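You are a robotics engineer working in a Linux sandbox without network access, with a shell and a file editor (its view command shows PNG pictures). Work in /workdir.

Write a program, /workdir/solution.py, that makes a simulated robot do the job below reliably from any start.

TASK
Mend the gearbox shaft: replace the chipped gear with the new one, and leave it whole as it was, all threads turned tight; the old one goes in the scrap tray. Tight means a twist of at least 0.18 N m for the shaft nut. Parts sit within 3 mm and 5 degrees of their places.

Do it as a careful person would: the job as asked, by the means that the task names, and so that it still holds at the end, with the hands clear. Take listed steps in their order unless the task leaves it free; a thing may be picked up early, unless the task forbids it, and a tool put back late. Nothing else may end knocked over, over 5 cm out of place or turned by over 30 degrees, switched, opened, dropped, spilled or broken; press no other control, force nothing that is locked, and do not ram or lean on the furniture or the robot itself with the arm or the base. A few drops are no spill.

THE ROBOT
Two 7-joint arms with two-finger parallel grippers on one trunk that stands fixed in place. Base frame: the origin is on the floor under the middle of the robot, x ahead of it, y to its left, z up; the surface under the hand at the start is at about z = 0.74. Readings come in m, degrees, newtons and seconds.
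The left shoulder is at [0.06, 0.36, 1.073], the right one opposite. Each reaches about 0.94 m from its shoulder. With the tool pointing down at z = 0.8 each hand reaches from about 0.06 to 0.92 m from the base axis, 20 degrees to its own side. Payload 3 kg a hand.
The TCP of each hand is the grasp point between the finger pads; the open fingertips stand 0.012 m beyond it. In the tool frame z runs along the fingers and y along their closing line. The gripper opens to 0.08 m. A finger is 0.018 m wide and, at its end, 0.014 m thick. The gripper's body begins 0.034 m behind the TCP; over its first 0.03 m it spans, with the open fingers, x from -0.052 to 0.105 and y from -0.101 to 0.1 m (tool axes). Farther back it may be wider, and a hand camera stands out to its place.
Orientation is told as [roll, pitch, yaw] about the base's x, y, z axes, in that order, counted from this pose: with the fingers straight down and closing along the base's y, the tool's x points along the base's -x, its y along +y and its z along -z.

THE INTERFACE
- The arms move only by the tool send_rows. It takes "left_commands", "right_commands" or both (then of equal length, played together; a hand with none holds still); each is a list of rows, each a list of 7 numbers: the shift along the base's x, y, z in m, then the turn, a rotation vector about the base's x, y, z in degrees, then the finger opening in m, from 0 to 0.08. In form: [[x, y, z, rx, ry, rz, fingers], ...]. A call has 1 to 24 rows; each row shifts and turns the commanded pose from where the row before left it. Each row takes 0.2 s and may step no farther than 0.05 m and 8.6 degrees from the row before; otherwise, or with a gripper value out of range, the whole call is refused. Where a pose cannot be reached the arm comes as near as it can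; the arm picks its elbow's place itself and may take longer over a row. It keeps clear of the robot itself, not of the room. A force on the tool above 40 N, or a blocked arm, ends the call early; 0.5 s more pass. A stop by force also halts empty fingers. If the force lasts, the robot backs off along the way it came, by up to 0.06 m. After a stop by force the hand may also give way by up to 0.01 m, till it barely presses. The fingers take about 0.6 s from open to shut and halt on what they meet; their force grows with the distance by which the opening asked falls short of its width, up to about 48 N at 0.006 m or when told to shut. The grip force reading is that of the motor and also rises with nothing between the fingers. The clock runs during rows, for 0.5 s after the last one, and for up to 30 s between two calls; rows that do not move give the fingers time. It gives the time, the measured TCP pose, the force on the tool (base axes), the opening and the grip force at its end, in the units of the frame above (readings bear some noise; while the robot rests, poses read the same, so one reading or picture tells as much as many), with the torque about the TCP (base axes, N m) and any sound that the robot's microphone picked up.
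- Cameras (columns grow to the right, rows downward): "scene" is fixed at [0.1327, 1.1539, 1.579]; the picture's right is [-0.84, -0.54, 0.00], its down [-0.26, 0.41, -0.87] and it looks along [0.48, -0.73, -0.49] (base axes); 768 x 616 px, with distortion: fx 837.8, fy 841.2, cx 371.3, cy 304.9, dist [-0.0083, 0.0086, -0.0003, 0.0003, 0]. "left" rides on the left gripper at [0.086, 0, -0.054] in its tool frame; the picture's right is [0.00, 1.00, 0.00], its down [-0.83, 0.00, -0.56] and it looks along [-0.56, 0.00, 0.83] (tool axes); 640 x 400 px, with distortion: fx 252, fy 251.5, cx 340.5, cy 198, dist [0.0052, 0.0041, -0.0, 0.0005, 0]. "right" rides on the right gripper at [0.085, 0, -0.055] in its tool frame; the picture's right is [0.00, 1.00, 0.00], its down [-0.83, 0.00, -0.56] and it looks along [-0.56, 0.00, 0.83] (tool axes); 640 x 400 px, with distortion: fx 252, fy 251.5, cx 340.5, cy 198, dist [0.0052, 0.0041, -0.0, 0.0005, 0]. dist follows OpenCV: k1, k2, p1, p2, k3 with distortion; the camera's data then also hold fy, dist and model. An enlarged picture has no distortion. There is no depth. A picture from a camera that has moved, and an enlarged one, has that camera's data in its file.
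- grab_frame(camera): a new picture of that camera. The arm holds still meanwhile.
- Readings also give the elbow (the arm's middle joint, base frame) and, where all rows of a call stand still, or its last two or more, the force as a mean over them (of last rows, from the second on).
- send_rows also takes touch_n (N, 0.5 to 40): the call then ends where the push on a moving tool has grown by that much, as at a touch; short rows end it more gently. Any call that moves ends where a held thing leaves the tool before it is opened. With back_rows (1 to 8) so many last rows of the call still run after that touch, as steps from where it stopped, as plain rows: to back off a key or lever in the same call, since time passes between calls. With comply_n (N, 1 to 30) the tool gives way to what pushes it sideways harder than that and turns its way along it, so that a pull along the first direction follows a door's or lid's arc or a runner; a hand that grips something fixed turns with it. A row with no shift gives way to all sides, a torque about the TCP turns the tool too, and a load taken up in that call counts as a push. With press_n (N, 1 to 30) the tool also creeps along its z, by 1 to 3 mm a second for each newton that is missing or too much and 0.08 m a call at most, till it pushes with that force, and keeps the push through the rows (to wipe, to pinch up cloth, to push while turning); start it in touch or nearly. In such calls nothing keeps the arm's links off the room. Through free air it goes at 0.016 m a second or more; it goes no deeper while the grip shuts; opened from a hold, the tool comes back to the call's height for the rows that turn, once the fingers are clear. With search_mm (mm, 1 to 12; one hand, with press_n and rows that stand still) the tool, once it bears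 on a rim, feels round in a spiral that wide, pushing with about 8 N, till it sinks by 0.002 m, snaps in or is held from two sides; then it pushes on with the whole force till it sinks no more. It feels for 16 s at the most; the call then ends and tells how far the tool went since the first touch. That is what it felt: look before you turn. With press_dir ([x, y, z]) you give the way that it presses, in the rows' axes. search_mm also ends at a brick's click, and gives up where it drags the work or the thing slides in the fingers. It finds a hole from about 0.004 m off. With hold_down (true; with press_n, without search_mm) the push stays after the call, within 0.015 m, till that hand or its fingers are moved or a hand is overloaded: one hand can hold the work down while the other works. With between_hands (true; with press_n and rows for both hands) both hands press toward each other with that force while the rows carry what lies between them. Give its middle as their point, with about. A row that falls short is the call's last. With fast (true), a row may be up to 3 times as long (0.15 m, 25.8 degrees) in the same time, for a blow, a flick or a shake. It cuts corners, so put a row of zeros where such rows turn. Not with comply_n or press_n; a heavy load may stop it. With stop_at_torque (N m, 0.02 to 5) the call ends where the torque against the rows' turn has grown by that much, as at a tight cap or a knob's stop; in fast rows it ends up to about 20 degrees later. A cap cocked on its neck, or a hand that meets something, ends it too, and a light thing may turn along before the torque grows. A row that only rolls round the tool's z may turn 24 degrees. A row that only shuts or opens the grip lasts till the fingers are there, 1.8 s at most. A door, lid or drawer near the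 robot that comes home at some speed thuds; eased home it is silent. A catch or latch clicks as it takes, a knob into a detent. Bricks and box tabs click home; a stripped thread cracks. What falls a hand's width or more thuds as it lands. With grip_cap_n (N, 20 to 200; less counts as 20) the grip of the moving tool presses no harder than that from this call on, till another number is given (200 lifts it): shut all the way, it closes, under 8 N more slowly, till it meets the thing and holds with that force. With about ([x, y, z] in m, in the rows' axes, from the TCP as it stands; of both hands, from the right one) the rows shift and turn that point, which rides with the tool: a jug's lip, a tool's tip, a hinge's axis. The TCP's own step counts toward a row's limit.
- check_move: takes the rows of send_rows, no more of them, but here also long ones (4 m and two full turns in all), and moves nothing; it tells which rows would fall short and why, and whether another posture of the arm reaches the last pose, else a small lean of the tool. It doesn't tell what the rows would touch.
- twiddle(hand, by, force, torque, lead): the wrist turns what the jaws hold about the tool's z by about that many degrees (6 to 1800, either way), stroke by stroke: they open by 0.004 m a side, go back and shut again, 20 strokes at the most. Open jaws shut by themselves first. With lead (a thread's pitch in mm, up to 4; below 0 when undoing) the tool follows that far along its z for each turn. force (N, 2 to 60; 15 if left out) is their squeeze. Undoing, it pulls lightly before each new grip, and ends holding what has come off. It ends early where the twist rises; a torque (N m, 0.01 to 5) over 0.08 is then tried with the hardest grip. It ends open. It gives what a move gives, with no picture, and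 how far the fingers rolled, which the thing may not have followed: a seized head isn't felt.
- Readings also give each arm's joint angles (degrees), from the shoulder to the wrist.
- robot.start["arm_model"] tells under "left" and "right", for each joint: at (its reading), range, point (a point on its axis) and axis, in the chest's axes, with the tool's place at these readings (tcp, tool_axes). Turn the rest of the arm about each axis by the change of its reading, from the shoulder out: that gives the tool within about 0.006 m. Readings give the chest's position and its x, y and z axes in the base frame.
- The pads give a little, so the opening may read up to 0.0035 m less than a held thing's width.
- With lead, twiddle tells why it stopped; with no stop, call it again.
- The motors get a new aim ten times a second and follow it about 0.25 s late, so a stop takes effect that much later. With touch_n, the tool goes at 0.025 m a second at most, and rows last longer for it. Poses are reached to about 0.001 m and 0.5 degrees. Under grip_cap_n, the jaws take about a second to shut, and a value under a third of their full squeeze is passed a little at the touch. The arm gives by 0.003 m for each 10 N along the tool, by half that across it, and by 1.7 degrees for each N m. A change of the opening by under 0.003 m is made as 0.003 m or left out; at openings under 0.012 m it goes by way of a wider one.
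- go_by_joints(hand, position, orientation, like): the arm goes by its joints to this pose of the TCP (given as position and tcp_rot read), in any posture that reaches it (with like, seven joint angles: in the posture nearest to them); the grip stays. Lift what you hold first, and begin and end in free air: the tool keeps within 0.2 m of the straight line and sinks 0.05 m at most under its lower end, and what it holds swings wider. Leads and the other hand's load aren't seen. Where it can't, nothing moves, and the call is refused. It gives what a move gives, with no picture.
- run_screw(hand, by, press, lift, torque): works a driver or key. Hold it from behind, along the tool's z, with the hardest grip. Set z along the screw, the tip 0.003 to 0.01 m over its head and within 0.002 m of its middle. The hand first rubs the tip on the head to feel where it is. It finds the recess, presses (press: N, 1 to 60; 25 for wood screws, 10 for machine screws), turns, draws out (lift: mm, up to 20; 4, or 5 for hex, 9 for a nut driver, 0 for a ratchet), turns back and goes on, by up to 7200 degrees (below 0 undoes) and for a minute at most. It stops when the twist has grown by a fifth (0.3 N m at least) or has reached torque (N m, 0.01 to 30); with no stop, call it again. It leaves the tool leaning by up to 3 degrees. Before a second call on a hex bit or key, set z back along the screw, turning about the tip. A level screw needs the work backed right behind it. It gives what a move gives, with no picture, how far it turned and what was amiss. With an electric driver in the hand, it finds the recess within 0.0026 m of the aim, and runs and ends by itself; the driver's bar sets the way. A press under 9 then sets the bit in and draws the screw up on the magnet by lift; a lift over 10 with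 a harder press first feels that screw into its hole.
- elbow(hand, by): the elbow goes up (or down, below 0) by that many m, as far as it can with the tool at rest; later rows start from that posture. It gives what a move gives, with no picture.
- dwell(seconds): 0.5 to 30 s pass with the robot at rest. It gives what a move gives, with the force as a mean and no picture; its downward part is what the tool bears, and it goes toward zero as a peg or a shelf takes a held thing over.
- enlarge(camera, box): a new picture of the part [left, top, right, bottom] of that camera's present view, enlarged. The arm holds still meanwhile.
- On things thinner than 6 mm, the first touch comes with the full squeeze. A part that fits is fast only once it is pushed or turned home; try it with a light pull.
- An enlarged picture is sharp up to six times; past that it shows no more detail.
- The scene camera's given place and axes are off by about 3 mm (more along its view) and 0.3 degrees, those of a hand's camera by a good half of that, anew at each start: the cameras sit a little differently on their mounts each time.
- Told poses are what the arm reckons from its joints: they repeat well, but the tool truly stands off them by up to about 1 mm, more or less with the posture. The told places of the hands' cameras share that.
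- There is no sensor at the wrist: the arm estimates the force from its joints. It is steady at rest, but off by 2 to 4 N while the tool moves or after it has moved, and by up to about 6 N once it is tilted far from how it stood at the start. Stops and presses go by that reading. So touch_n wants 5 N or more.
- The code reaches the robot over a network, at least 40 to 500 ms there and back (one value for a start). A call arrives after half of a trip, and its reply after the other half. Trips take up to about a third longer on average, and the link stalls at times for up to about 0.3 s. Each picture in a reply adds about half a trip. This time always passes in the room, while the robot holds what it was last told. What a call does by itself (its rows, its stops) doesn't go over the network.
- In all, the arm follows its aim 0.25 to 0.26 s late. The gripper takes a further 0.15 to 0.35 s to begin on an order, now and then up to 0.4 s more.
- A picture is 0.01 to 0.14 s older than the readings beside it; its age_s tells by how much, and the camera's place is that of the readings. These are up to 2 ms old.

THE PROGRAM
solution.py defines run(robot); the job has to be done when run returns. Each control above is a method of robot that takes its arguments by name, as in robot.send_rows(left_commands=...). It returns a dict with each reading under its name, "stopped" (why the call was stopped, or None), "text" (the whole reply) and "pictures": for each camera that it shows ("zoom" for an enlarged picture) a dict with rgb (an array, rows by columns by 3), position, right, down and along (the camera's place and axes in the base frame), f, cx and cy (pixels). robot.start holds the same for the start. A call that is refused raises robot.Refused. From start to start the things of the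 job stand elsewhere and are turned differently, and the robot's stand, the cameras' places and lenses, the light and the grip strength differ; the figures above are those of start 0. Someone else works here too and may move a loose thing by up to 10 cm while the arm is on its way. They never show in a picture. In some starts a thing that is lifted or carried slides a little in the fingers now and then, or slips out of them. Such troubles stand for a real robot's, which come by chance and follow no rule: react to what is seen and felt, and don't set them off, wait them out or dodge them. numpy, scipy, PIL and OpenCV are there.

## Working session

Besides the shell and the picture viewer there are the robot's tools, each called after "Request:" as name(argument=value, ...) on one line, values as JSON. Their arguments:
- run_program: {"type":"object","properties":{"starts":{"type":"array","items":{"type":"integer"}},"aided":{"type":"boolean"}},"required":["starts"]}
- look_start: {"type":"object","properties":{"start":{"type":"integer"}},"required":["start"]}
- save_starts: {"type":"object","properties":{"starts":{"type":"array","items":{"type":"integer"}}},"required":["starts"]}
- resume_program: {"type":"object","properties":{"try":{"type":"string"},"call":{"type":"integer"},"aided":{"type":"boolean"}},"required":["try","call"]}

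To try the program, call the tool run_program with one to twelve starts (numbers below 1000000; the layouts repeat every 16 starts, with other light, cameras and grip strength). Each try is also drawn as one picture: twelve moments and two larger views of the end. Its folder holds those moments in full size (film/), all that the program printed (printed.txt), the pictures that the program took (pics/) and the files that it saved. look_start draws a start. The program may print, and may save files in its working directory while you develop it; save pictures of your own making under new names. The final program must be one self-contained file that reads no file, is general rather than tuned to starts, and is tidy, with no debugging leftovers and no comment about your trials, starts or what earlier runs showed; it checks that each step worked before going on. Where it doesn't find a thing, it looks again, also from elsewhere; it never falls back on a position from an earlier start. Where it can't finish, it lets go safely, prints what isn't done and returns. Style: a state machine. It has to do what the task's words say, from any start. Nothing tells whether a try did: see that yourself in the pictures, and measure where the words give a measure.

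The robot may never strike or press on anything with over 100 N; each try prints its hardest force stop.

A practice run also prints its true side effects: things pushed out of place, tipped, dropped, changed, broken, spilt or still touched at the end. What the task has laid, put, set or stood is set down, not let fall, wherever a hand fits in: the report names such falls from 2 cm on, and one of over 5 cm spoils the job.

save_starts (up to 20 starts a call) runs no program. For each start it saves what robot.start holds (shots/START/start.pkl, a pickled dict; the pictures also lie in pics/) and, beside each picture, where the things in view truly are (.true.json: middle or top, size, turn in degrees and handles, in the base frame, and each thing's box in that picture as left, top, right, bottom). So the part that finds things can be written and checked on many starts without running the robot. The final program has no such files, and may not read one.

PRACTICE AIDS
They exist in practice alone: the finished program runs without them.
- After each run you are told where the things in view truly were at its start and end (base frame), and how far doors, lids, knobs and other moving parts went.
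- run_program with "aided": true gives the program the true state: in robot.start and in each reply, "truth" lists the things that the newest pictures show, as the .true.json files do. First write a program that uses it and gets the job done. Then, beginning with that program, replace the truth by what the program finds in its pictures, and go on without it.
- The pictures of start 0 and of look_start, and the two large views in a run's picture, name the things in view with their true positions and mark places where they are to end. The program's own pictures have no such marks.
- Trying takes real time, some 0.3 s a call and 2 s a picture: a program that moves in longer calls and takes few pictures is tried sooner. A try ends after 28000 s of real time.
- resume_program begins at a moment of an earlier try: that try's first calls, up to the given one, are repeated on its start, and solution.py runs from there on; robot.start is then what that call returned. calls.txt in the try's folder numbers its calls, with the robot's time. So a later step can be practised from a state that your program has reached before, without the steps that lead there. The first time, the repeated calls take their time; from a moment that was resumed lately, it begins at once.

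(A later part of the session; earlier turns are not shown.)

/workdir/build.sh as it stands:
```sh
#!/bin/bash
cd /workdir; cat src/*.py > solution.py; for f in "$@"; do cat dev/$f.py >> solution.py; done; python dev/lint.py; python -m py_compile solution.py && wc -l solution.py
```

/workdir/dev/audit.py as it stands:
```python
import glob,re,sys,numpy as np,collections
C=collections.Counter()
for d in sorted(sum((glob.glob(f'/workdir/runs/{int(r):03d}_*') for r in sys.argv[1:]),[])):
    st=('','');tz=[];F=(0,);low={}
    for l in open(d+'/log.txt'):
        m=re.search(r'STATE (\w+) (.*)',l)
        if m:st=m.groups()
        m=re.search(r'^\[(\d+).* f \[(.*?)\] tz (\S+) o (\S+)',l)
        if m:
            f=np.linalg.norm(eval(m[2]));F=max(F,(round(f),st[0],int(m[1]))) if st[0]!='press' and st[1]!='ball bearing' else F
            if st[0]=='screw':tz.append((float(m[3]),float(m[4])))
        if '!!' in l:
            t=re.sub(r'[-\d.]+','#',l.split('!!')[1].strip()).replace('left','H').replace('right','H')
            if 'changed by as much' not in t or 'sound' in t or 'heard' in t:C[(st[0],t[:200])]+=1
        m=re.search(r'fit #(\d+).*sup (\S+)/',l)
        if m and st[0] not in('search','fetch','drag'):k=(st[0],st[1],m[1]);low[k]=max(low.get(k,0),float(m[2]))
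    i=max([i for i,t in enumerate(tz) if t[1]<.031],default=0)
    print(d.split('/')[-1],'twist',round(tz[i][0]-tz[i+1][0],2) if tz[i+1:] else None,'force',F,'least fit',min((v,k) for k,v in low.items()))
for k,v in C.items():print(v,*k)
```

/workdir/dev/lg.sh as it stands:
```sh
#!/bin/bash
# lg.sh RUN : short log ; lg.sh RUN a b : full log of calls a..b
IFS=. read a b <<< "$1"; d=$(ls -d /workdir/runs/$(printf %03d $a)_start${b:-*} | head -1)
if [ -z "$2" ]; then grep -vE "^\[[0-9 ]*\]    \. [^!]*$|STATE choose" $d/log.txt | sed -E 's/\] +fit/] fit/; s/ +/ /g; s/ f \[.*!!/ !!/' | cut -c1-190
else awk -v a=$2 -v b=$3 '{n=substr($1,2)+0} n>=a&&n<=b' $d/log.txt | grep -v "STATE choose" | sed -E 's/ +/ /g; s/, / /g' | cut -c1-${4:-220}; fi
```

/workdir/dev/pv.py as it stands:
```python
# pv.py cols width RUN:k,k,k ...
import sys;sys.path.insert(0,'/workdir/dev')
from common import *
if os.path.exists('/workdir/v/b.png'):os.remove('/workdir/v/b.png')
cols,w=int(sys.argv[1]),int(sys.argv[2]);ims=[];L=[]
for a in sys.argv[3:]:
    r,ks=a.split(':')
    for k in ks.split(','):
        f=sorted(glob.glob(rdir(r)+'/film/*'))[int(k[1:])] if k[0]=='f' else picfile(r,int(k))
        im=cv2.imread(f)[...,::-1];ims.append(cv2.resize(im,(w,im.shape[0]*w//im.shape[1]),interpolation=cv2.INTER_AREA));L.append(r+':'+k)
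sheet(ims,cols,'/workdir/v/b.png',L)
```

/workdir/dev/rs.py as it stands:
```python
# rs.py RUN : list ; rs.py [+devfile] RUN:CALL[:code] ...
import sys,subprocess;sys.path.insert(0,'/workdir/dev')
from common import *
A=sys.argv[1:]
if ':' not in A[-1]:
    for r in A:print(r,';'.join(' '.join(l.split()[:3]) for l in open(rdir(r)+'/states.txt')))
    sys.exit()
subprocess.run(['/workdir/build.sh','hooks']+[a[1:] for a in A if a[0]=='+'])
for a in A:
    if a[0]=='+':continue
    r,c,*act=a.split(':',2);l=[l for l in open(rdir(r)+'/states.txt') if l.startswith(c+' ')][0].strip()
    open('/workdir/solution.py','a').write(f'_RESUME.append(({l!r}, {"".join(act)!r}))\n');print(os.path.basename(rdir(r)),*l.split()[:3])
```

Request:
run_program(starts=[64000,64002,64003,64005,64006,64008,64009,64010,64012,64013,64014,64015])

```text
start 64000: the program ran to its end; ended at 863 s after 401 calls; force stops 0; side effects: none; picture: runs/050_start64000/film.png
truly, at the start (base frame, m): large gear middle [0.77, 0.17, 0.778], turned -90.0 degrees; synchro hub middle [0.77, 0.17, 0.795], turned -90.0 degrees; brass synchro ring middle [0.77, 0.17, 0.805], turned -90.0 degrees; new gear middle [0.766, 0.011, 0.751], turned -121.0 degrees; black spacer middle [0.77, 0.17, 0.831], turned -90.0 degrees; small gear middle [0.77, 0.17, 0.849], turned -90.0 degrees; synchro hub middle [0.77, 0.17, 0.866], turned -90.0 degrees; ball bearing middle [0.77, 0.17, 0.88], turned -90.0 degrees; shaft nut middle [0.77, 0.17, 0.895], turned -90.0 degrees; chipped gear middle [0.77, 0.17, 0.813], turned -90.0 degrees; scrap tray top [0.82, -0.13, 0.744], turned -90.0 degrees
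truly, at the end (base frame, m): large gear middle [0.77, 0.17, 0.778], turned -90.0 degrees; synchro hub middle [0.77, 0.17, 0.795], turned -90.0 degrees; brass synchro ring middle [0.77, 0.17, 0.805], turned -90.0 degrees; new gear middle [0.77, 0.17, 0.813], turned -146.0 degrees; black spacer middle [0.77, 0.17, 0.831], turned -85.0 degrees; small gear middle [0.77, 0.17, 0.849], turned -74.0 degrees; brass synchro ring middle [0.77, 0.17, 0.856], turned -74.0 degrees; synchro hub middle [0.77, 0.17, 0.866], turned -90.0 degrees; ball bearing middle [0.77, 0.17, 0.88], turned -87.0 degrees; shaft nut middle [0.77, 0.17, 0.895], turned -70.0 degrees; chipped gear middle [0.824, -0.132, 0.755], turned -148.0 degrees; scrap tray top [0.82, -0.13, 0.744], turned -90.0 degrees; top left locker door middle [0.804, -0.651, 1.357], turned to 0.0 degrees (shut 0.0, open 105.0); leaflet middle [0.95, 0.354, 0.873], turned -92.0 degrees
truly, parts that move: top left locker door turns from 0 (shut) to 105 (open) degrees: 0 at the start, 0 to 0 on the way, 0 at the end
park: the ball bearing is not in the fingers
slide_on: the new gear is not in the fingers
Done
calls 401 sim 863 real 769

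start 64002: the program ran to its end; ended at 583 s after 299 calls; force stops 0; side effects: none; picture: runs/050_start64002/film.png
truly, at the start (base frame, m): large gear middle [0.77, 0.17, 0.778], turned -90.0 degrees; brass synchro ring middle [0.77, 0.17, 0.785], turned -90.0 degrees; synchro hub middle [0.77, 0.17, 0.795], turned -90.0 degrees; brass synchro ring middle [0.77, 0.17, 0.805], turned -90.0 degrees; new gear middle [0.628, 0.014, 0.751], turned -79.0 degrees; black spacer middle [0.77, 0.17, 0.831], turned -90.0 degrees; small gear middle [0.77, 0.17, 0.849], turned -90.0 degrees; brass synchro ring middle [0.77, 0.17, 0.856], turned -90.0 degrees; synchro hub middle [0.77, 0.17, 0.866], turned -90.0 degrees; ball bearing middle [0.77, 0.17, 0.88], turned -90.0 degrees; shaft nut middle [0.77, 0.17, 0.895], turned -90.0 degrees; chipped gear middle [0.77, 0.17, 0.813], turned -90.0 degrees; scrap tray top [0.82, -0.13, 0.744], turned -90.0 degrees; scrap tray middle [0.82, -0.13, 0.755], turned -90.0 degrees
truly, at the end (base frame, m): large gear middle [0.77, 0.17, 0.778], turned -90.0 degrees; brass synchro ring middle [0.77, 0.17, 0.785], turned -90.0 degrees; synchro hub middle [0.77, 0.17, 0.795], turned -90.0 degrees; brass synchro ring middle [0.77, 0.17, 0.805], turned -90.0 degrees; new gear middle [0.77, 0.17, 0.813], turned -56.0 degrees; black spacer middle [0.77, 0.17, 0.831], turned -84.0 degrees; small gear middle [0.77, 0.17, 0.849], turned -90.0 degrees; brass synchro ring middle [0.77, 0.17, 0.856], turned -90.0 degrees; synchro hub middle [0.77, 0.17, 0.866], turned -90.0 degrees; ball bearing middle [0.77, 0.17, 0.88], turned -80.0 degrees; shaft nut middle [0.77, 0.17, 0.895], turned -69.0 degrees; chipped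 gear middle [0.821, -0.133, 0.755], turned -138.0 degrees; scrap tray top [0.82, -0.13, 0.744], turned -90.0 degrees; leaflet middle [0.924, 0.465, 0.873], turned -109.0 degrees
Done
calls 299 sim 582 real 575

start 64003: the program ran to its end; ended at 618 s after 322 calls; force stops 0; side effects: none; picture: runs/050_start64003/film.png
truly, at the start (base frame, m): large gear middle [0.77, 0.17, 0.778], turned -90.0 degrees; synchro hub middle [0.77, 0.17, 0.795], turned -90.0 degrees; brass synchro ring middle [0.77, 0.17, 0.805], turned -90.0 degrees; new gear middle [0.875, 0.119, 0.751], turned -6.0 degrees; black spacer middle [0.77, 0.17, 0.831], turned -90.0 degrees; small gear middle [0.77, 0.17, 0.849], turned -90.0 degrees; synchro hub middle [0.77, 0.17, 0.866], turned -90.0 degrees; ball bearing middle [0.77, 0.17, 0.88], turned -90.0 degrees; shaft nut middle [0.77, 0.17, 0.895], turned -90.0 degrees; chipped gear middle [0.77, 0.17, 0.813], turned -90.0 degrees; scrap tray top [0.82, -0.13, 0.744], turned -90.0 degrees
truly, at the end (base frame, m): large gear middle [0.77, 0.17, 0.778], turned -90.0 degrees; synchro hub middle [0.77, 0.17, 0.795], turned -90.0 degrees; brass synchro ring middle [0.77, 0.17, 0.805], turned -90.0 degrees; new gear middle [0.77, 0.17, 0.813], turned 34.0 degrees; black spacer middle [0.77, 0.17, 0.831], turned -85.0 degrees; small gear middle [0.77, 0.17, 0.849], turned -94.0 degrees; brass synchro ring middle [0.77, 0.17, 0.856], turned -94.0 degrees; synchro hub middle [0.77, 0.17, 0.866], turned -90.0 degrees; ball bearing middle [0.77, 0.17, 0.88], turned -80.0 degrees; shaft nut middle [0.77, 0.17, 0.895], turned -65.0 degrees; chipped gear middle [0.822, -0.135, 0.755], turned -140.0 degrees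; scrap tray top [0.82, -0.13, 0.744], turned -90.0 degrees; top left locker door middle [0.804, -0.651, 1.357], turned to 0.0 degrees (shut 0.0, open 105.0); leaflet middle [1.021, 0.469, 0.873], turned -99.0 degrees
truly, parts that move: top left locker door turns from 0 (shut) to 105 (open) degrees: 0 at the start, 0 to 0 on the way, 0 at the end
Done
calls 322 sim 618 real 614

start 64005: the program ran to its end; ended at 624 s after 322 calls; force stops 0; side effects: none; picture: runs/050_start64005/film.png
truly, at the start (base frame, m): large gear middle [0.77, 0.17, 0.778], turned -90.0 degrees; brass synchro ring middle [0.77, 0.17, 0.785], turned -90.0 degrees; synchro hub middle [0.77, 0.17, 0.795], turned -90.0 degrees; brass synchro ring middle [0.77, 0.17, 0.805], turned -90.0 degrees; new gear middle [0.882, 0.073, 0.751], turned -108.0 degrees; black spacer middle [0.77, 0.17, 0.831], turned -90.0 degrees; small gear middle [0.77, 0.17, 0.849], turned -90.0 degrees; brass synchro ring middle [0.77, 0.17, 0.856], turned -90.0 degrees; synchro hub middle [0.77, 0.17, 0.866], turned -90.0 degrees; ball bearing middle [0.77, 0.17, 0.88], turned -90.0 degrees; shaft nut middle [0.77, 0.17, 0.895], turned -90.0 degrees; chipped gear middle [0.77, 0.17, 0.813], turned -90.0 degrees; scrap tray top [0.82, -0.13, 0.744], turned -90.0 degrees
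truly, at the end (base frame, m): large gear middle [0.77, 0.17, 0.778], turned -90.0 degrees; brass synchro ring middle [0.77, 0.17, 0.785], turned -90.0 degrees; synchro hub middle [0.77, 0.17, 0.795], turned -90.0 degrees; brass synchro ring middle [0.77, 0.17, 0.805], turned -90.0 degrees; new gear middle [0.77, 0.17, 0.813], turned -85.0 degrees; black spacer middle [0.77, 0.17, 0.831], turned -86.0 degrees; small gear middle [0.77, 0.17, 0.849], turned -75.0 degrees; brass synchro ring middle [0.77, 0.169, 0.856], turned -75.0 degrees; synchro hub middle [0.77, 0.17, 0.866], turned -90.0 degrees; ball bearing middle [0.77, 0.17, 0.88], turned -81.0 degrees; shaft nut middle [0.77, 0.17, 0.895], turned -70.0 degrees; chipped gear middle [0.82, -0.133, 0.755], turned -131.0 degrees; scrap tray top [0.82, -0.13, 0.744], turned -90.0 degrees; leaflet middle [0.97, 0.503, 0.873], turned -102.0 degrees
Done
calls 322 sim 624 real 616

start 64006: the program ran to its end; ended at 668 s after 317 calls; force stops 0; side effects: none; picture: runs/050_start64006/film.png
truly, at the start (base frame, m): large gear middle [0.77, 0.17, 0.778], turned -90.0 degrees; synchro hub middle [0.77, 0.17, 0.795], turned -90.0 degrees; brass synchro ring middle [0.77, 0.17, 0.805], turned -90.0 degrees; new gear middle [0.621, 0.06, 0.751], turned -43.0 degrees; black spacer middle [0.77, 0.17, 0.831], turned -90.0 degrees; small gear middle [0.77, 0.17, 0.849], turned -90.0 degrees; synchro hub middle [0.77, 0.17, 0.866], turned -90.0 degrees; ball bearing middle [0.77, 0.17, 0.88], turned -90.0 degrees; shaft nut middle [0.77, 0.17, 0.895], turned -90.0 degrees; chipped gear middle [0.77, 0.17, 0.813], turned -90.0 degrees; scrap tray top [0.82, -0.13, 0.744], turned -90.0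 degrees; scrap tray middle [0.82, -0.13, 0.755], turned -90.0 degrees
truly, at the end (base frame, m): large gear middle [0.77, 0.17, 0.778], turned -90.0 degrees; synchro hub middle [0.77, 0.17, 0.795], turned -90.0 degrees; brass synchro ring middle [0.77, 0.17, 0.805], turned -90.0 degrees; new gear middle [0.77, 0.17, 0.813], turned -25.0 degrees; black spacer middle [0.77, 0.17, 0.831], turned -85.0 degrees; small gear middle [0.77, 0.17, 0.849], turned -75.0 degrees; brass synchro ring middle [0.77, 0.17, 0.856], turned -75.0 degrees; synchro hub middle [0.77, 0.17, 0.866], turned -90.0 degrees; ball bearing middle [0.77, 0.17, 0.88], turned -80.0 degrees; shaft nut middle [0.77, 0.17, 0.895], turned -70.0 degrees; chipped gear middle [0.82, -0.132, 0.755], turned -112.0 degrees; scrap tray top [0.82, -0.13, 0.744], turned -90.0 degrees; top left locker door middle [0.804, -0.651, 1.357], turned to 0.0 degrees (shut 0.0, open 105.0); leaflet middle [0.95, 0.448, 0.873], turned -90.0 degrees
truly, parts that move: top left locker door turns from 0 (shut) to 105 (open) degrees: 0 at the start, 0 to 0 on the way, 0 at the end
Done
calls 317 sim 668 real 652

start 64008: the program ran to its end; ended at 676 s after 322 calls; force stops 0; side effects: none; picture: runs/050_start64008/film.png
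truly, at the start (base frame, m): large gear middle [0.77, 0.17, 0.778], turned -90.0 degrees; synchro hub middle [0.77, 0.17, 0.795], turned -90.0 degrees; brass synchro ring middle [0.77, 0.17, 0.805], turned -90.0 degrees; new gear middle [0.667, 0.117, 0.751], turned -2.0 degrees; black spacer middle [0.77, 0.17, 0.831], turned -90.0 degrees; small gear middle [0.77, 0.17, 0.849], turned -90.0 degrees; synchro hub middle [0.77, 0.17, 0.866], turned -90.0 degrees; ball bearing middle [0.77, 0.17, 0.88], turned -90.0 degrees; shaft nut middle [0.77, 0.17, 0.895], turned -90.0 degrees; chipped gear middle [0.77, 0.17, 0.813], turned -90.0 degrees; scrap tray top [0.82, -0.13, 0.744], turned -90.0 degrees
truly, at the end (base frame, m): large gear middle [0.77, 0.17, 0.778], turned -90.0 degrees; synchro hub middle [0.77, 0.17, 0.795], turned -90.0 degrees; brass synchro ring middle [0.77, 0.17, 0.805], turned -90.0 degrees; new gear middle [0.77, 0.17, 0.813], turned 8.0 degrees; black spacer middle [0.77, 0.17, 0.831], turned -85.0 degrees; small gear middle [0.77, 0.17, 0.849], turned -115.0 degrees; brass synchro ring middle [0.77, 0.17, 0.856], turned -115.0 degrees; synchro hub middle [0.77, 0.17, 0.866], turned -90.0 degrees; ball bearing middle [0.77, 0.17, 0.88], turned -84.0 degrees; shaft nut middle [0.77, 0.17, 0.895], turned -70.0 degrees; chipped gear middle [0.82, -0.133, 0.755], turned -122.0 degrees; scrap tray top [0.82, -0.13, 0.744], turned -90.0 degrees; top left locker door middle [0.804, -0.651, 1.357], turned to 0.0 degrees (shut 0.0, open 105.0)
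truly, parts that move: top left locker door turns from 0 (shut) to 105 (open) degrees: 0 at the start, 0 to 0 on the way, 0 at the end
park: the synchro hub is not in the fingers
slide_on: the ball bearing is not in the fingers
Done
calls 322 sim 676 real 620

start 64009: the program ran to its end; ended at 686 s after 312 calls; force stops 0; side effects: none; picture: runs/050_start64009/film.png
truly, at the start (base frame, m): large gear middle [0.77, -0.03, 0.778], turned -90.0 degrees; synchro hub middle [0.77, -0.03, 0.795], turned -90.0 degrees; brass synchro ring middle [0.77, -0.03, 0.805], turned -90.0 degrees; new gear middle [0.858, -0.064, 0.751], turned -120.0 degrees; black spacer middle [0.77, -0.03, 0.831], turned -90.0 degrees; small gear middle [0.77, -0.03, 0.849], turned -90.0 degrees; synchro hub middle [0.77, -0.03, 0.866], turned -90.0 degrees; ball bearing middle [0.77, -0.03, 0.88], turned -90.0 degrees; shaft nut middle [0.77, -0.03, 0.895], turned -90.0 degrees; chipped gear middle [0.77, -0.03, 0.813], turned -90.0 degrees; scrap tray top [0.655, -0.175, 0.744], turned -115.0 degrees; scrap tray middle [0.655, -0.175, 0.755], turned -115.0 degrees; leaflet middle [0.902, 0.291, 0.873], turned -95.0 degrees
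truly, at the end (base frame, m): large gear middle [0.77, -0.03, 0.778], turned -90.0 degrees; brass synchro ring middle [0.77, -0.03, 0.785], turned -90.0 degrees; synchro hub middle [0.77, -0.03, 0.795], turned -90.0 degrees; brass synchro ring middle [0.77, -0.03, 0.805], turned -90.0 degrees; new gear middle [0.77, -0.03, 0.813], turned -145.0 degrees; black spacer middle [0.77, -0.03, 0.831], turned -85.0 degrees; small gear middle [0.77, -0.03, 0.849], turned -93.0 degrees; synchro hub middle [0.77, -0.03, 0.866], turned -90.0 degrees; ball bearing middle [0.77, -0.03, 0.88], turned -87.0 degrees; shaft nut middle [0.77, -0.03, 0.895], turned -41.0 degrees; chipped gear middle [0.657, -0.175, 0.755], turned -98.0 degrees; scrap tray top [0.655, -0.175, 0.744], turned -115.0 degrees; leaflet middle [0.902, 0.291, 0.873], turned -95.0 degrees; scrap tray middle [0.655, -0.175, 0.755], turned -115.0 degrees
drag: the new gear is not where it was
slide_on: the small gear is not in the fingers
Done
calls 312 sim 686 real 643

start 64010: the program ran to its end; ended at 599 s after 302 calls; force stops 0; side effects: none; picture: runs/050_start64010/film.png
truly, at the start (base frame, m): large gear middle [0.77, 0.17, 0.778], turned -90.0 degrees; synchro hub middle [0.77, 0.17, 0.795], turned -90.0 degrees; brass synchro ring middle [0.77, 0.17, 0.805], turned -90.0 degrees; new gear middle [0.665, 0.041, 0.751], turned -10.0 degrees; black spacer middle [0.77, 0.17, 0.831], turned -90.0 degrees; small gear middle [0.77, 0.17, 0.849], turned -90.0 degrees; brass synchro ring middle [0.77, 0.17, 0.856], turned -90.0 degrees; synchro hub middle [0.77, 0.17, 0.866], turned -90.0 degrees; ball bearing middle [0.77, 0.17, 0.88], turned -90.0 degrees; shaft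 nut middle [0.77, 0.17, 0.895], turned -90.0 degrees; chipped gear middle [0.77, 0.17, 0.813], turned -90.0 degrees; scrap tray top [0.82, -0.13, 0.744], turned -90.0 degrees
truly, at the end (base frame, m): large gear middle [0.77, 0.17, 0.778], turned -90.0 degrees; synchro hub middle [0.77, 0.17, 0.795], turned -90.0 degrees; brass synchro ring middle [0.77, 0.17, 0.805], turned -90.0 degrees; new gear middle [0.77, 0.17, 0.813], turned 5.0 degrees; black spacer middle [0.77, 0.17, 0.831], turned -65.0 degrees; small gear middle [0.77, 0.17, 0.849], turned -85.0 degrees; brass synchro ring middle [0.77, 0.17, 0.856], turned -85.0 degrees; synchro hub middle [0.77, 0.17, 0.866], turned -90.0 degrees; ball bearing middle [0.77, 0.17, 0.88], turned -80.0 degrees; shaft nut middle [0.77, 0.17, 0.895], turned -70.0 degrees; chipped gear middle [0.821, -0.133, 0.755], turned -127.0 degrees; scrap tray top [0.82, -0.13, 0.744], turned -90.0 degrees; top left locker door middle [0.804, -0.651, 1.357], turned to 0.0 degrees (shut 0.0, open 105.0); leaflet middle [0.911, 0.539, 0.873], turned -92.0 degrees
truly, parts that move: top left locker door turns from 0 (shut) to 105 (open) degrees: 0 at the start, 0 to 0 on the way, 0 at the end
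Done
calls 302 sim 599 real 570

start 64012: the program ran to its end; ended at 705 s after 354 calls; force stops 1, the hardest at 40 N; side effects: none; picture: runs/050_start64012/film.png
truly, at the start (base frame, m): large gear middle [0.77, 0.17, 0.778], turned -90.0 degrees; brass synchro ring middle [0.77, 0.17, 0.785], turned -90.0 degrees; synchro hub middle [0.77, 0.17, 0.795], turned -90.0 degrees; brass synchro ring middle [0.77, 0.17, 0.805], turned -90.0 degrees; new gear middle [0.727, 0.014, 0.751], turned -82.0 degrees; black spacer middle [0.77, 0.17, 0.831], turned -90.0 degrees; small gear middle [0.77, 0.17, 0.849], turned -90.0 degrees; brass synchro ring middle [0.77, 0.17, 0.856], turned -90.0 degrees; synchro hub middle [0.77, 0.17, 0.866], turned -90.0 degrees; ball bearing middle [0.77, 0.17, 0.88], turned -90.0 degrees; shaft nut middle [0.77, 0.17, 0.895], turned -90.0 degrees; chipped gear middle [0.77, 0.17, 0.813], turned -90.0 degrees; scrap tray top [0.82, -0.13, 0.744], turned -90.0 degrees
truly, at the end (base frame, m): large gear middle [0.77, 0.17, 0.778], turned -90.0 degrees; brass synchro ring middle [0.77, 0.17, 0.785], turned -90.0 degrees; synchro hub middle [0.77, 0.17, 0.795], turned -90.0 degrees; brass synchro ring middle [0.77, 0.17, 0.805], turned -90.0 degrees; new gear middle [0.77, 0.17, 0.813], turned -64.0 degrees; black spacer middle [0.77, 0.17, 0.831], turned -85.0 degrees; small gear middle [0.77, 0.17, 0.849], turned -85.0 degrees; brass synchro ring middle [0.77, 0.17, 0.856], turned -73.0 degrees; synchro hub middle [0.77, 0.17, 0.866], turned -90.0 degrees; ball bearing middle [0.77, 0.17, 0.88], turned -100.0 degrees; shaft nut middle [0.77, 0.17, 0.895], turned -70.0 degrees; chipped gear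 middle [0.822, -0.132, 0.755], turned -145.0 degrees; scrap tray top [0.82, -0.13, 0.744], turned -90.0 degrees; top left locker door middle [0.804, -0.651, 1.357], turned to 0.0 degrees (shut 0.0, open 105.0)
truly, parts that move: top left locker door turns from 0 (shut) to 105 (open) degrees: 0 at the start, 0 to 0 on the way, 0 at the end
park: the ball bearing is not in the fingers
pull_off: the small gear is not in the fingers
fetch: the chipped gear is not where it was
Done
calls 354 sim 705 real 641

start 64013: the program ran to its end; ended at 625 s after 340 calls; force stops 0; side effects: none; picture: runs/050_start64013/film.png
truly, at the start (base frame, m): large gear middle [0.77, 0.17, 0.778], turned -90.0 degrees; synchro hub middle [0.77, 0.17, 0.795], turned -90.0 degrees; brass synchro ring middle [0.77, 0.17, 0.805], turned -90.0 degrees; new gear middle [0.864, 0.095, 0.751], turned 8.0 degrees; black spacer middle [0.77, 0.17, 0.831], turned -90.0 degrees; small gear middle [0.77, 0.17, 0.849], turned -90.0 degrees; synchro hub middle [0.77, 0.17, 0.866], turned -90.0 degrees; ball bearing middle [0.77, 0.17, 0.88], turned -90.0 degrees; shaft nut middle [0.77, 0.17, 0.895], turned -90.0 degrees; chipped gear middle [0.77, 0.17, 0.813], turned -90.0 degrees; scrap tray top [0.82, -0.13, 0.744], turned -90.0 degrees
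truly, at the end (base frame, m): large gear middle [0.77, 0.17, 0.778], turned -90.0 degrees; synchro hub middle [0.77, 0.17, 0.795], turned -90.0 degrees; brass synchro ring middle [0.77, 0.17, 0.805], turned -90.0 degrees; new gear middle [0.77, 0.17, 0.813], turned -26.0 degrees; black spacer middle [0.77, 0.17, 0.831], turned -85.0 degrees; small gear middle [0.77, 0.17, 0.849], turned -85.0 degrees; brass synchro ring middle [0.77, 0.17, 0.856], turned -85.0 degrees; synchro hub middle [0.77, 0.17, 0.866], turned 150.0 degrees; ball bearing middle [0.77, 0.17, 0.88], turned -81.0 degrees; shaft nut middle [0.77, 0.17, 0.895], turned -70.0 degrees; chipped gear middle [0.822, -0.132, 0.755], turned -148.0 degrees; scrap tray top [0.82, -0.13, 0.744], turned -90.0 degrees; leaflet middle [0.923, 0.467, 0.873], turned -78.0 degrees; top left locker door middle [0.804, -0.651, 1.357], turned to 0.0 degrees (shut 0.0, open 105.0)
truly, parts that move: top left locker door turns from 0 (shut) to 105 (open) degrees: 0 at the start, 0 to 0 on the way, 0 at the end
fetch: the synchro hub is not where it was
Done
calls 340 sim 624 real 618

start 64014: the program ran to its end; ended at 568 s after 310 calls; force stops 0; side effects: none; picture: runs/050_start64014/film.png
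truly, at the start (base frame, m): large gear middle [0.82, 0.12, 0.778], turned -90.0 degrees; brass synchro ring middle [0.82, 0.12, 0.785], turned -90.0 degrees; synchro hub middle [0.82, 0.12, 0.795], turned -90.0 degrees; brass synchro ring middle [0.82, 0.12, 0.805], turned -90.0 degrees; new gear middle [0.682, -0.118, 0.751], turned 41.0 degrees; black spacer middle [0.82, 0.12, 0.831], turned -90.0 degrees; small gear middle [0.82, 0.12, 0.849], turned -90.0 degrees; brass synchro ring middle [0.82, 0.12, 0.856], turned -90.0 degrees; synchro hub middle [0.82, 0.12, 0.866], turned -90.0 degrees; ball bearing middle [0.82, 0.12, 0.88], turned -90.0 degrees; shaft nut middle [0.82, 0.12, 0.895], turned -90.0 degrees; chipped gear middle [0.82, 0.12, 0.813], turned -90.0 degrees; scrap tray top [0.825, -0.081, 0.744], turned -96.0 degrees
truly, at the end (base frame, m): large gear middle [0.82, 0.12, 0.778], turned -90.0 degrees; brass synchro ring middle [0.82, 0.12, 0.785], turned -90.0 degrees; synchro hub middle [0.82, 0.12, 0.795], turned -90.0 degrees; brass synchro ring middle [0.82, 0.12, 0.805], turned -90.0 degrees; new gear middle [0.82, 0.12, 0.813], turned 63.0 degrees; black spacer middle [0.82, 0.12, 0.831], turned -85.0 degrees; small gear middle [0.82, 0.12, 0.849], turned -64.0 degrees; brass synchro ring middle [0.82, 0.12, 0.856], turned -64.0 degrees; synchro hub middle [0.82, 0.12, 0.866], turned -90.0 degrees; ball bearing middle [0.82, 0.12, 0.88], turned -87.0 degrees; shaft nut middle [0.82, 0.12, 0.895], turned -73.0 degrees; chipped gear middle [0.827, -0.083, 0.755], turned -116.0 degrees; scrap tray top [0.825, -0.081, 0.744], turned -96.0 degrees; leaflet middle [1.04, 0.349, 0.873], turned -98.0 degrees
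fetch: the ball bearing is not where it was
Done
calls 310 sim 568 real 571

start 64015: the program ran to its end; ended at 664 s after 331 calls; force stops 0; side effects: none; picture: runs/050_start64015/film.png
truly, at the start (base frame, m): large gear middle [0.77, 0.17, 0.778], turned -90.0 degrees; brass synchro ring middle [0.77, 0.17, 0.785], turned -90.0 degrees; synchro hub middle [0.77, 0.17, 0.795], turned -90.0 degrees; brass synchro ring middle [0.77, 0.17, 0.805], turned -90.0 degrees; new gear middle [0.825, 0.054, 0.751], turned -41.0 degrees; black spacer middle [0.77, 0.17, 0.831], turned -90.0 degrees; small gear middle [0.77, 0.17, 0.849], turned -90.0 degrees; brass synchro ring middle [0.77, 0.17, 0.856], turned -90.0 degrees; synchro hub middle [0.77, 0.17, 0.866], turned -90.0 degrees; ball bearing middle [0.77, 0.17, 0.88], turned -90.0 degrees; shaft nut middle [0.77, 0.17, 0.895], turned -90.0 degrees; chipped gear middle [0.77, 0.17, 0.813], turned -90.0 degrees; scrap tray top [0.82, -0.13, 0.744], turned -90.0 degrees
truly, at the end (base frame, m): large gear middle [0.77, 0.17, 0.778], turned -90.0 degrees; brass synchro ring middle [0.77, 0.17, 0.785], turned -90.0 degrees; synchro hub middle [0.77, 0.17, 0.795], turned -90.0 degrees; brass synchro ring middle [0.77, 0.17, 0.805], turned -90.0 degrees; new gear middle [0.77, 0.17, 0.813], turned -78.0 degrees; black spacer middle [0.77, 0.17, 0.831], turned -84.0 degrees; small gear middle [0.77, 0.17, 0.849], turned -84.0 degrees; brass synchro ring middle [0.77, 0.169, 0.856], turned -84.0 degrees; synchro hub middle [0.77, 0.17, 0.866], turned -90.0 degrees; ball bearing middle [0.77, 0.17, 0.88], turned -80.0 degrees; shaft nut middle [0.77, 0.17, 0.895], turned -70.0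 degrees; chipped gear middle [0.821, -0.13, 0.755], turned -146.0 degrees; scrap tray top [0.82, -0.13, 0.744], turned -90.0 degrees; top left locker door middle [0.804, -0.651, 1.357], turned to 0.0 degrees (shut 0.0, open 105.0); leaflet middle [0.986, 0.333, 0.873], turned -87.0 degrees
truly, parts that move: top left locker door turns from 0 (shut) to 105 (open) degrees: 0 at the start, 0 to 0 on the way, 0 at the end
fetch: the new gear is not where it was
Done
calls 331 sim 664 real 632
```

```bash
cd /workdir && python dev/audit.py 50; python dev/rs.py 50.64009 50.64012; grep -n "force on the tool" runs/050_start64012/log.txt | grep -v "as much as" | cut -c1-330; ls runs/050_start64009/film
```

```text
050_start64000 twist 0.7 force (21, 'slide_on', 355) least fit (0.62, ('sight', '', '7'))
050_start64002 twist 0.37 force (17, 'slide_on', 253) least fit (0.61, ('sight', '', '7'))
050_start64003 twist 0.36 force (13, 'slide_on', 280) least fit (0.61, ('sight', '', '7'))
050_start64005 twist 0.97 force (12, 'slide_on', 268) least fit (0.62, ('sight', '', '7'))
050_start64006 twist 0.64 force (12, 'slide_on', 273) least fit (0.62, ('sight', '', '7'))
050_start64008 twist 0.69 force (19, 'slide_on', 274) least fit (0.62, ('sight', '', '7'))
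050_start64009 twist 0.55 force (16, 'slide_on', 266) least fit (0.62, ('sight', '', '8'))
050_start64010 twist 0.53 force (16, 'slide_on', 253) least fit (0.61, ('sight', '', '7'))
050_start64012 twist 0.77 force (15, 'slide_on', 305) least fit (0.61, ('sight', '', '7'))
050_start64013 twist 0.6 force (14, 'slide_on', 292) least fit (0.61, ('sight', '', '7'))
050_start64014 twist 0.8 force (25, 'slide_on', 258) least fit (0.62, ('sight', '', '7'))
050_start64015 twist 0.82 force (12, 'slide_on', 277) least fit (0.62, ('sight', '', '7'))
2 park stopped in row # (H hand): the held thing H the tool; the commanded pose is now the measured one
1 slide_on heard: thud stopped in row # (H hand): the held thing H the tool; the commanded pose is now the measured one
15 screw stopped in row # (H hand): the torque grew by the amount asked; the commanded pose is now the measured one
1 slide_on the H tool went since the first touch: [#, #, #] stopped in row # (H hand): it sank and bears again, or is held from two sides; the commanded pose is now the measured one
1 park heard: thud stopped in row # (H hand): the held thing H the tool; the commanded pose is now the measured one
2 slide_on stopped in row # (H hand): the held thing H the tool; the commanded pose is now the measured one
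1 slide_on stopped in row # (H hand): the force on the tool passed its limit at # N (the readings are from after the stop); the commande
50.64009 15 sight -;24 search new_gear;27 unscrew shaft_nut;78 park shaft_nut;84 pull_off ball_bearing;92 park ball_bearing;98 pull_off synchro_hub;105 park synchro_hub;111 pull_off small_gear;117 park small_gear;123 pull_off spacer;129 park spacer;134 pull_off chipped_gear;139 scrap chipped_gear;145 search chipped_gear;150 fetch new_gear;150 drag new_gear;155 recover new_gear;157 search new_gear;160 fetch new_gear;167 slide_on new_gear;176 fetch spacer;182 slide_on spacer;190 fetch small_gear;196 slide_on small_gear;197 recover small_gear;200 search small_gear;205 fetch small_gear;212 slide_on small_gear;220 fetch synchro_hub;226 slide_on synchro_hub;233 fetch ball_bearing;240 slide_on ball_bearing;247 press ball_bearing;252 fetch shaft_nut;259 slide_on shaft_nut;267 screw shaft_nut;311 finish shaft_nut
50.64012 15 sight -;24 search new_gear;31 unscrew shaft_nut;82 park shaft_nut;89 pull_off ball_bearing;96 park ball_bearing;97 recover ball_bearing;100 search ball_bearing;103 pull_off synchro_hub;110 park synchro_hub;115 pull_off small_gear;121 recover small_gear;130 search small_gear;134 pull_off small_gear;139 park small_gear;145 pull_off spacer;151 park spacer;156 pull_off chipped_gear;162 scrap chipped_gear;168 fetch chipped_gear;175 recover chipped_gear;177 search chipped_gear;181 fetch chipped_gear;190 scrap chipped_gear;196 search chipped_gear;201 fetch new_gear;208 slide_on new_gear;216 fetch spacer;223 slide_on spacer;231 fetch small_gear;238 slide_on small_gear;245 fetch synchro_ring;252 slide_on synchro_ring;259 fetch synchro_hub;266 slide_on synchro_hub;273 fetch ball_bearing;279 slide_on ball_bearing;286 press ball_bearing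;291 fetch shaft_nut;298 slide_on shaft_nut;306 screw shaft_nut;353 finish shaft_nut
360:[243 486]    . l 24 d [  0.    0.  -70.4] 0.0 p [0.7675 0.1688 0.8555] f [-0.8, 1.1, -2.8] tz 0.04 o 0.0505 35.5 q [ 35  43 -23 100 -59  13 -83] !! stopped in row 24 (left hand): the force on the tool passed its limit at 40 N (the readings are from after the stop); the commande
00_0s.png
01_27s.png
02_65s.png
03_90s.png
04_115s.png
05_148s.png
06_212s.png
07_271s.png
08_344s.png
09_424s.png
10_598s.png
11_686s.png
```

```bash
cd /workdir && dev/lg.sh 50.64012 115 146 175 | sed -E 's/ q \[[^]]*\]//' | awk '/fit #/{k=$4; if(k==p) next; p=k} {print}'; dev/lg.sh 50.64012 231 259 175 | sed -E 's/ q \[[^]]*\]//' | awk '/fit #/{k=$4; if(k==p) next; p=k} {print}'; dev/lg.sh 50.64009 196 216 130 | grep fit | awk '{k=$4; if(k==p) next; p=k; print}'
```

```text
[115 224] . l 6 d [ 0. 0. 182.5] 0.0 p [0.7677 0.4868 0.9396] f [-1.7 -0.6 -1.3] tz -0.19 o 0.0787 0.1
[115 224] STATE pull_off small gear
[116 226] . l 10 d [ -1.7 -317.7 0. ] -25.0 p [0.7655 0.1693 0.9401] f [-0.6 0.2 -0.5] tz -0.11 o 0.0727 0.1
[117 227] . l 1 d [0. 0. 0.] 0.0 p [0.7656 0.1694 0.9401] f [-0.8 0.0 -0.7] tz -0.1 o 0.0727 0.0
[118 232] . l 18 d [ 0. -0. -85.3] 0.0 p [0.7658 0.1689 0.855 ] f [-1.1 0.1 -0.7] tz -0.06 o 0.0727 0.0
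[119 232] . l 1 d [ 0.9 -0.2 -0.3] 0.0 p [0.7668 0.1694 0.8551] f [-1.3 -0.7 -1.0] tz -0.07 o 0.0727 0.0
[120 234] . l 1 d [ 0. -0. 0.] 0.0 p [0.7667 0.1691 0.8551] f [-1.0 -0.9 -0.5] tz -0.04 o 0.0514 36.1
[121 239] . l 18 d [ 0. 0. 85.3] 0.0 p [0.7663 0.169 0.9389] f [0.2 -0.7 -1.8] tz -0.1 o 0.0465 34.6
[121 239] SETBACK the small gear is not in the fingers
[121 239] STATE recover small gear
[122 240] . l 1 d [0. 0. 0.] 0.0 p [0.7662 0.169 0.9392] f [0.2 -0.7 -1.6] tz -0.13 o 0.0465 34.7
[123 240] . l 1 d [0. 0. 0.] 0.0 p [0.7662 0.169 0.9391] f [0.2 -0.5 -1.6] tz -0.12 o 0.0465 34.6
[124 244] . l 14 d [-104.7 258.6 -148.9] 22.0 p [0.6622 0.4275 0.7908] f [-1.0 -0.7 -1.5] tz -0.08 o 0.0465 35.1
[125 244] fit #20 synchro ring [0.6667 0.4311 0.7797] moved [ 1.5 1. -2.5] yaw 0.0 lean 0.0 sup 0.66/0.64 
[126 246] . l 1 d [-1.7 -1.1 0. ] 0.0 p [0.6601 0.4268 0.79 ] f [-1.5 0.0 -1.1] tz -0.21 o 0.0465 35.0
[127 248] . l 10 d [ 0. 0. -38.2] 0.0 p [0.6609 0.427 0.759 ] f [-1.3 0.2 -0.3] tz -0.12 o 0.0463 34.9 !! stopped in row 10 (left hand): the for
[128 250] . l 2 d [ 0. 0. -6.4] 0.0 p [0.6607 0.4266 0.759 ] f [-1.1 -0.2 -0.8] tz -0.06 o 0.0463 35.3 !! stopped in row 2 (left hand): the forc
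[129 251] . l 2 d [0. 0. 0.] 0.0 p [0.6608 0.4267 0.759 ] f [-0.8 -0.1 -0.8] tz -0.06 o 0.0685 0.0
[130 253] . l 6 d [ 0. 0. 181.] 0.0 p [0.6597 0.4266 0.94 ] f [-1.3 -0.8 -1.4] tz -0.02 o 0.0685 0.0
[130 253] STATE search small gear
[131 255] . l 8 d [ 106. -257.9 0. ] -22.0 p [0.7658 0.1681 0.9402] f [-0.1 -0.9 -2.2] tz -0.03 o 0.0284 0.0
[132 261] . l 24 d [ -0. -0. -72.] 0.0 p [0.7662 0.1681 0.8757] f [-0.3 -0.4 -0.2] tz -0.11 o 0.0284 0.1 !! stopped in row 24 (left hand): the fo
[133 262] . l 9 d [ 0. 0. -25.7] 0.0 p [0.7662 0.1682 0.8757] f [0.6 -0.4 0.7] tz -0.06 o 0.0284 0.0 !! stopped in row 3 (left hand): the force o
[134 264] . l 5 d [ 0. 0. 64.3] 0.0 p [0.7668 0.1688 0.9399] f [-1.4 -0.6 -1.9] tz -0.05 o 0.0284 0.1
[134 264] STATE pull_off small gear
[135 266] . l 1 d [0.5 0.5 0. ] 0.0 p [0.7668 0.1686 0.9399] f [-1.5 -0.7 -1.6] tz -0.04 o 0.0725 0.0
[136 266] . l 1 d [0. 0. 0.] 0.0 p [0.7668 0.1686 0.9399] f [-1.5 -0.5 -1.4] tz -0.04 o 0.0725 0.1
[137 271] . l 18 d [ 0. -0. -85.3] 0.0 p [0.7667 0.1693 0.8552] f [-0.6 0.2 -0.4] tz 0.0 o 0.0725 0.0
[138 272] . l 1 d [0. 0. 0.] 0.0 p [0.7667 0.1691 0.8553] f [-1.0 0.2 -0.3] tz -0.02 o 0.0512 36.4
[139 277] . l 18 d [ 0. 0. 85.3] 0.0 p [0.7665 0.1693 0.9392] f [-1.2 -1.2 -3.0] tz 0.03 o 0.0512 36.4
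[139 277] STATE park small gear
[140 282] . l 18 d [-104.2 363.1 -148.1] 31.0 p [0.6629 0.5325 0.7918] f [-0.8 -1.0 -3.5] tz 0.2 o 0.0512 36.1
[141 282] fit #21 small gear [0.6654 0.5358 0.7972] moved [-0. 0.1 0.1] yaw 7.5 lean 0.0 sup 0.94/0.88 
[142 285] . l 11 d [ 0. 0. -41.1] 0.0 p [0.6631 0.5321 0.7573] f [-0.9 -0.8 -2.0] tz 0.13 o 0.0512 35.9 !! stopped in row 11 (left hand): the for
[143 286] . l 2 d [ 0. 0. -6.5] 0.0 p [0.6627 0.5319 0.7573] f [-1.9 -1.2 -1.3] tz 0.1 o 0.0512 35.9 !! stopped in row 2 (left hand): the force o
[144 287] . l 2 d [0. 0. 0.] 0.0 p [0.6628 0.5319 0.7573] f [-1.6 -1.1 -1.3] tz 0.12 o 0.0732 0.0
[145 289] . l 6 d [ 0. 0. 182.7] 0.0 p [0.662 0.5325 0.9399] f [-0.6 -1.2 -2.1] tz -0.04 o 0.0732 0.0
[145 289] STATE pull_off spacer
[146 292] . l 11 d [ 104. -363.2 0. ] -31.0 p [0.7665 0.1691 0.9397] f [-0.6 -0.7 -1.4] tz 0.1 o 0.0522 0.1
[231 461] . l 7 d [ 0. 0. 99.4] 0.0 p [0.7665 0.1688 0.9397] f [-0.9 1.7 -0.5] tz -0.3 o 0.0522 0.0
[231 461] STATE fetch small gear
[232 464] . l 11 d [-104.6 363.4 0. ] 26.0 p [0.6615 0.5324 0.9397] f [-0.7 -0.9 -1.6] tz 0.08 o 0.0799 0.1
[233 466] . l 6 d [ 0. 0. -143.1] 0.0 p [0.6619 0.5311 0.7976] f [-2.0 -0.7 -1.0] tz 0.02 o 0.0799 0.1
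[234 466] fit #39 small gear [0.6657 0.5356 0.7622] moved [0.7 0.6 0. ] yaw 7.5 lean 0.0 sup 0.96/0.91 
[235 468] . l 1 d [0.6 0.6 0. ] 0.0 p [0.6625 0.5324 0.7967] f [-1.2 -0.2 -0.7] tz -0.07 o 0.0729 0.1
[236 470] . l 9 d [ 0. 0. -40.] 0.0 p [0.6625 0.5324 0.7576] f [-1.3 -0.4 -0.5] tz 0.06 o 0.0729 0.0
[237 471] . l 1 d [ 0.4 0.3 -0.7] 0.0 p [0.6624 0.5324 0.7567] f [-1.1 0.3 -0.1] tz -0.01 o 0.0729 0.1
[238 473] . l 1 d [0. 0. 0.] 0.0 p [0.6629 0.5328 0.7567] f [-0.5 -0.8 -0.6] tz -0.03 o 0.0507 36.3
[238 473] STATE slide_on small gear
[239 477] . l 19 d [ 103.8 -364. 183.1] -26.0 p [0.7667 0.168 0.9393] f [-0.5 0.3 -2.7] tz -0.1 o 0.0505 35.7
[240 479] . l 3 d [ 0. -0. -14.1] 0.0 p [0.7668 0.1687 0.9251] f [-1.3 -0.4 -2.3] tz -0.01 o 0.0505 35.8
[241 479] fit #40 small gear [0.7698 0.1698 0.9315] moved [-0.8 -0.3 1.1] yaw 11.2 lean 0.0 sup 0.73/0.61 
[242 480] . l 1 d [0.6 0.3 0. ] 0.0 p [0.7668 0.1685 0.9254] f [-0.8 -0.6 -2.4] tz 0.02 o 0.0505 36.1
[243 486] . l 24 d [ 0. 0. -70.4] 0.0 p [0.7675 0.1688 0.8555] f [-0.8 1.1 -2.8] tz 0.04 o 0.0505 35.5 !! stopped in row 24 (left hand): the forc
[244 487] . l 2 d [0. 0. 0.] 0.0 p [0.7676 0.1687 0.8557] f [-1.0 0.3 -0.2] tz 0.01 o 0.0727 0.1
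[245 489] . l 6 d [ 0. 0. 84.5] 0.0 p [0.767 0.1692 0.9409] f [0.0 0.1 -0.5] tz -0.07 o 0.0727 0.1
[245 489] STATE fetch synchro ring
[246 492] . l 9 d [-106.1 259.4 0. ] 7.0 p [0.6609 0.4286 0.9407] f [-0.2 0.8 -0.6] tz -0.15 o 0.0797 0.0
[247 493] . l 6 d [ 0. 0. -143.9] 0.0 p [0.6611 0.428 0.7966] f [-1.1 0.0 0.2] tz 0.01 o 0.0797 0.0
[248 493] fit #41 synchro ring [0.6649 0.4301 0.7491] moved [-0.1 0.1 1.6] yaw 0.0 lean 0.0 sup 0.66/0.38 
[249 495] . l 1 d [-0.3 0. 0. ] 0.0 p [0.6608 0.4283 0.7966] f [-0.9 0.4 -0.5] tz -0.01 o 0.0686 0.1
[250 498] . l 9 d [ 0. 0. -40.] 0.0 p [0.6607 0.4288 0.7566] f [0.2 -0.1 -0.8] tz 0.05 o 0.0686 0.1
[251 498] . l 1 d [ 0.5 -0.6 -0.5] 0.0 p [0.6612 0.4275 0.7568] f [0.3 -0.5 -0.1] tz 0.12 o 0.0686 0.0
[252 500] . l 1 d [0. 0. 0.] 0.0 p [0.6612 0.4276 0.7564] f [-0.8 -1.0 -0.3] tz 0.0 o 0.0479 36.4
[252 500] STATE slide_on synchro ring
[253 505] . l 15 d [ 105.5 -259.5 183.9] -7.0 p [0.7665 0.1688 0.9404] f [-0.7 -0.6 -0.6] tz -0.06 o 0.0479 36.3
[254 507] . l 3 d [ 0. -0. -14.9] 0.0 p [0.7667 0.1685 0.9251] f [-0.6 0.9 -1.6] tz -0.1 o 0.0479 36.1
[255 507] fit #42 synchro ring [0.771 0.1698 0.9178] moved [ 0.5 -0. 1.3] yaw 0.0 lean 0.0 sup 0.86/0.80 
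[256 508] . l 1 d [-0.6 0.3 0. ] 0.0 p [0.7659 0.1681 0.9251] f [-0.8 1.0 -1.7] tz -0.09 o 0.0479 36.3
[257 513] . l 21 d [ 0. 0. -61.8] 0.0 p [0.7663 0.1687 0.8682] f [0.3 0.5 0.4] tz 0.05 o 0.0479 36.0 !! stopped in row 21 (left hand): the force 
[258 515] . l 2 d [0. 0. 0.] 0.0 p [0.7663 0.1687 0.8681] f [0.2 0.5 0.3] tz 0.04 o 0.0689 0.1
[259 516] . l 5 d [ 0. 0. 71.8] 0.0 p [0.7661 0.1684 0.94 ] f [-0.1 0.3 -0.3] tz -0.15 o 0.0689 0.1
[259 516] STATE fetch synchro hub
[204 448] fit #34 small gear [ 0.6715 -0.416 0.755 ] moved [-27.4 -57.6 -17.2] yaw 0.0 lean 0.0 sup 0.46/0.41 
[205 448] fit #35 small gear [ 0.6721 -0.4163 0.7573] moved [-1.2 -1.1 -4.9] yaw 0.0 lean 0.0 sup 0.87/0.73 
[208 454] fit #36 small gear [ 0.6724 -0.4139 0.7611] moved [-0.9 1.7 -1.1] yaw 0.0 lean 0.0 sup 0.89/0.79 
[215 470] fit #37 small gear [ 0.7705 -0.0301 0.9319] moved [ 0.3 -0.1 0.7] yaw 0.0 lean 0.0 sup 0.86/0.71 
```

```bash
cd /workdir && python dev/pv.py 3 420 50.64009:35,37,f11
```

```text
(no output)
```

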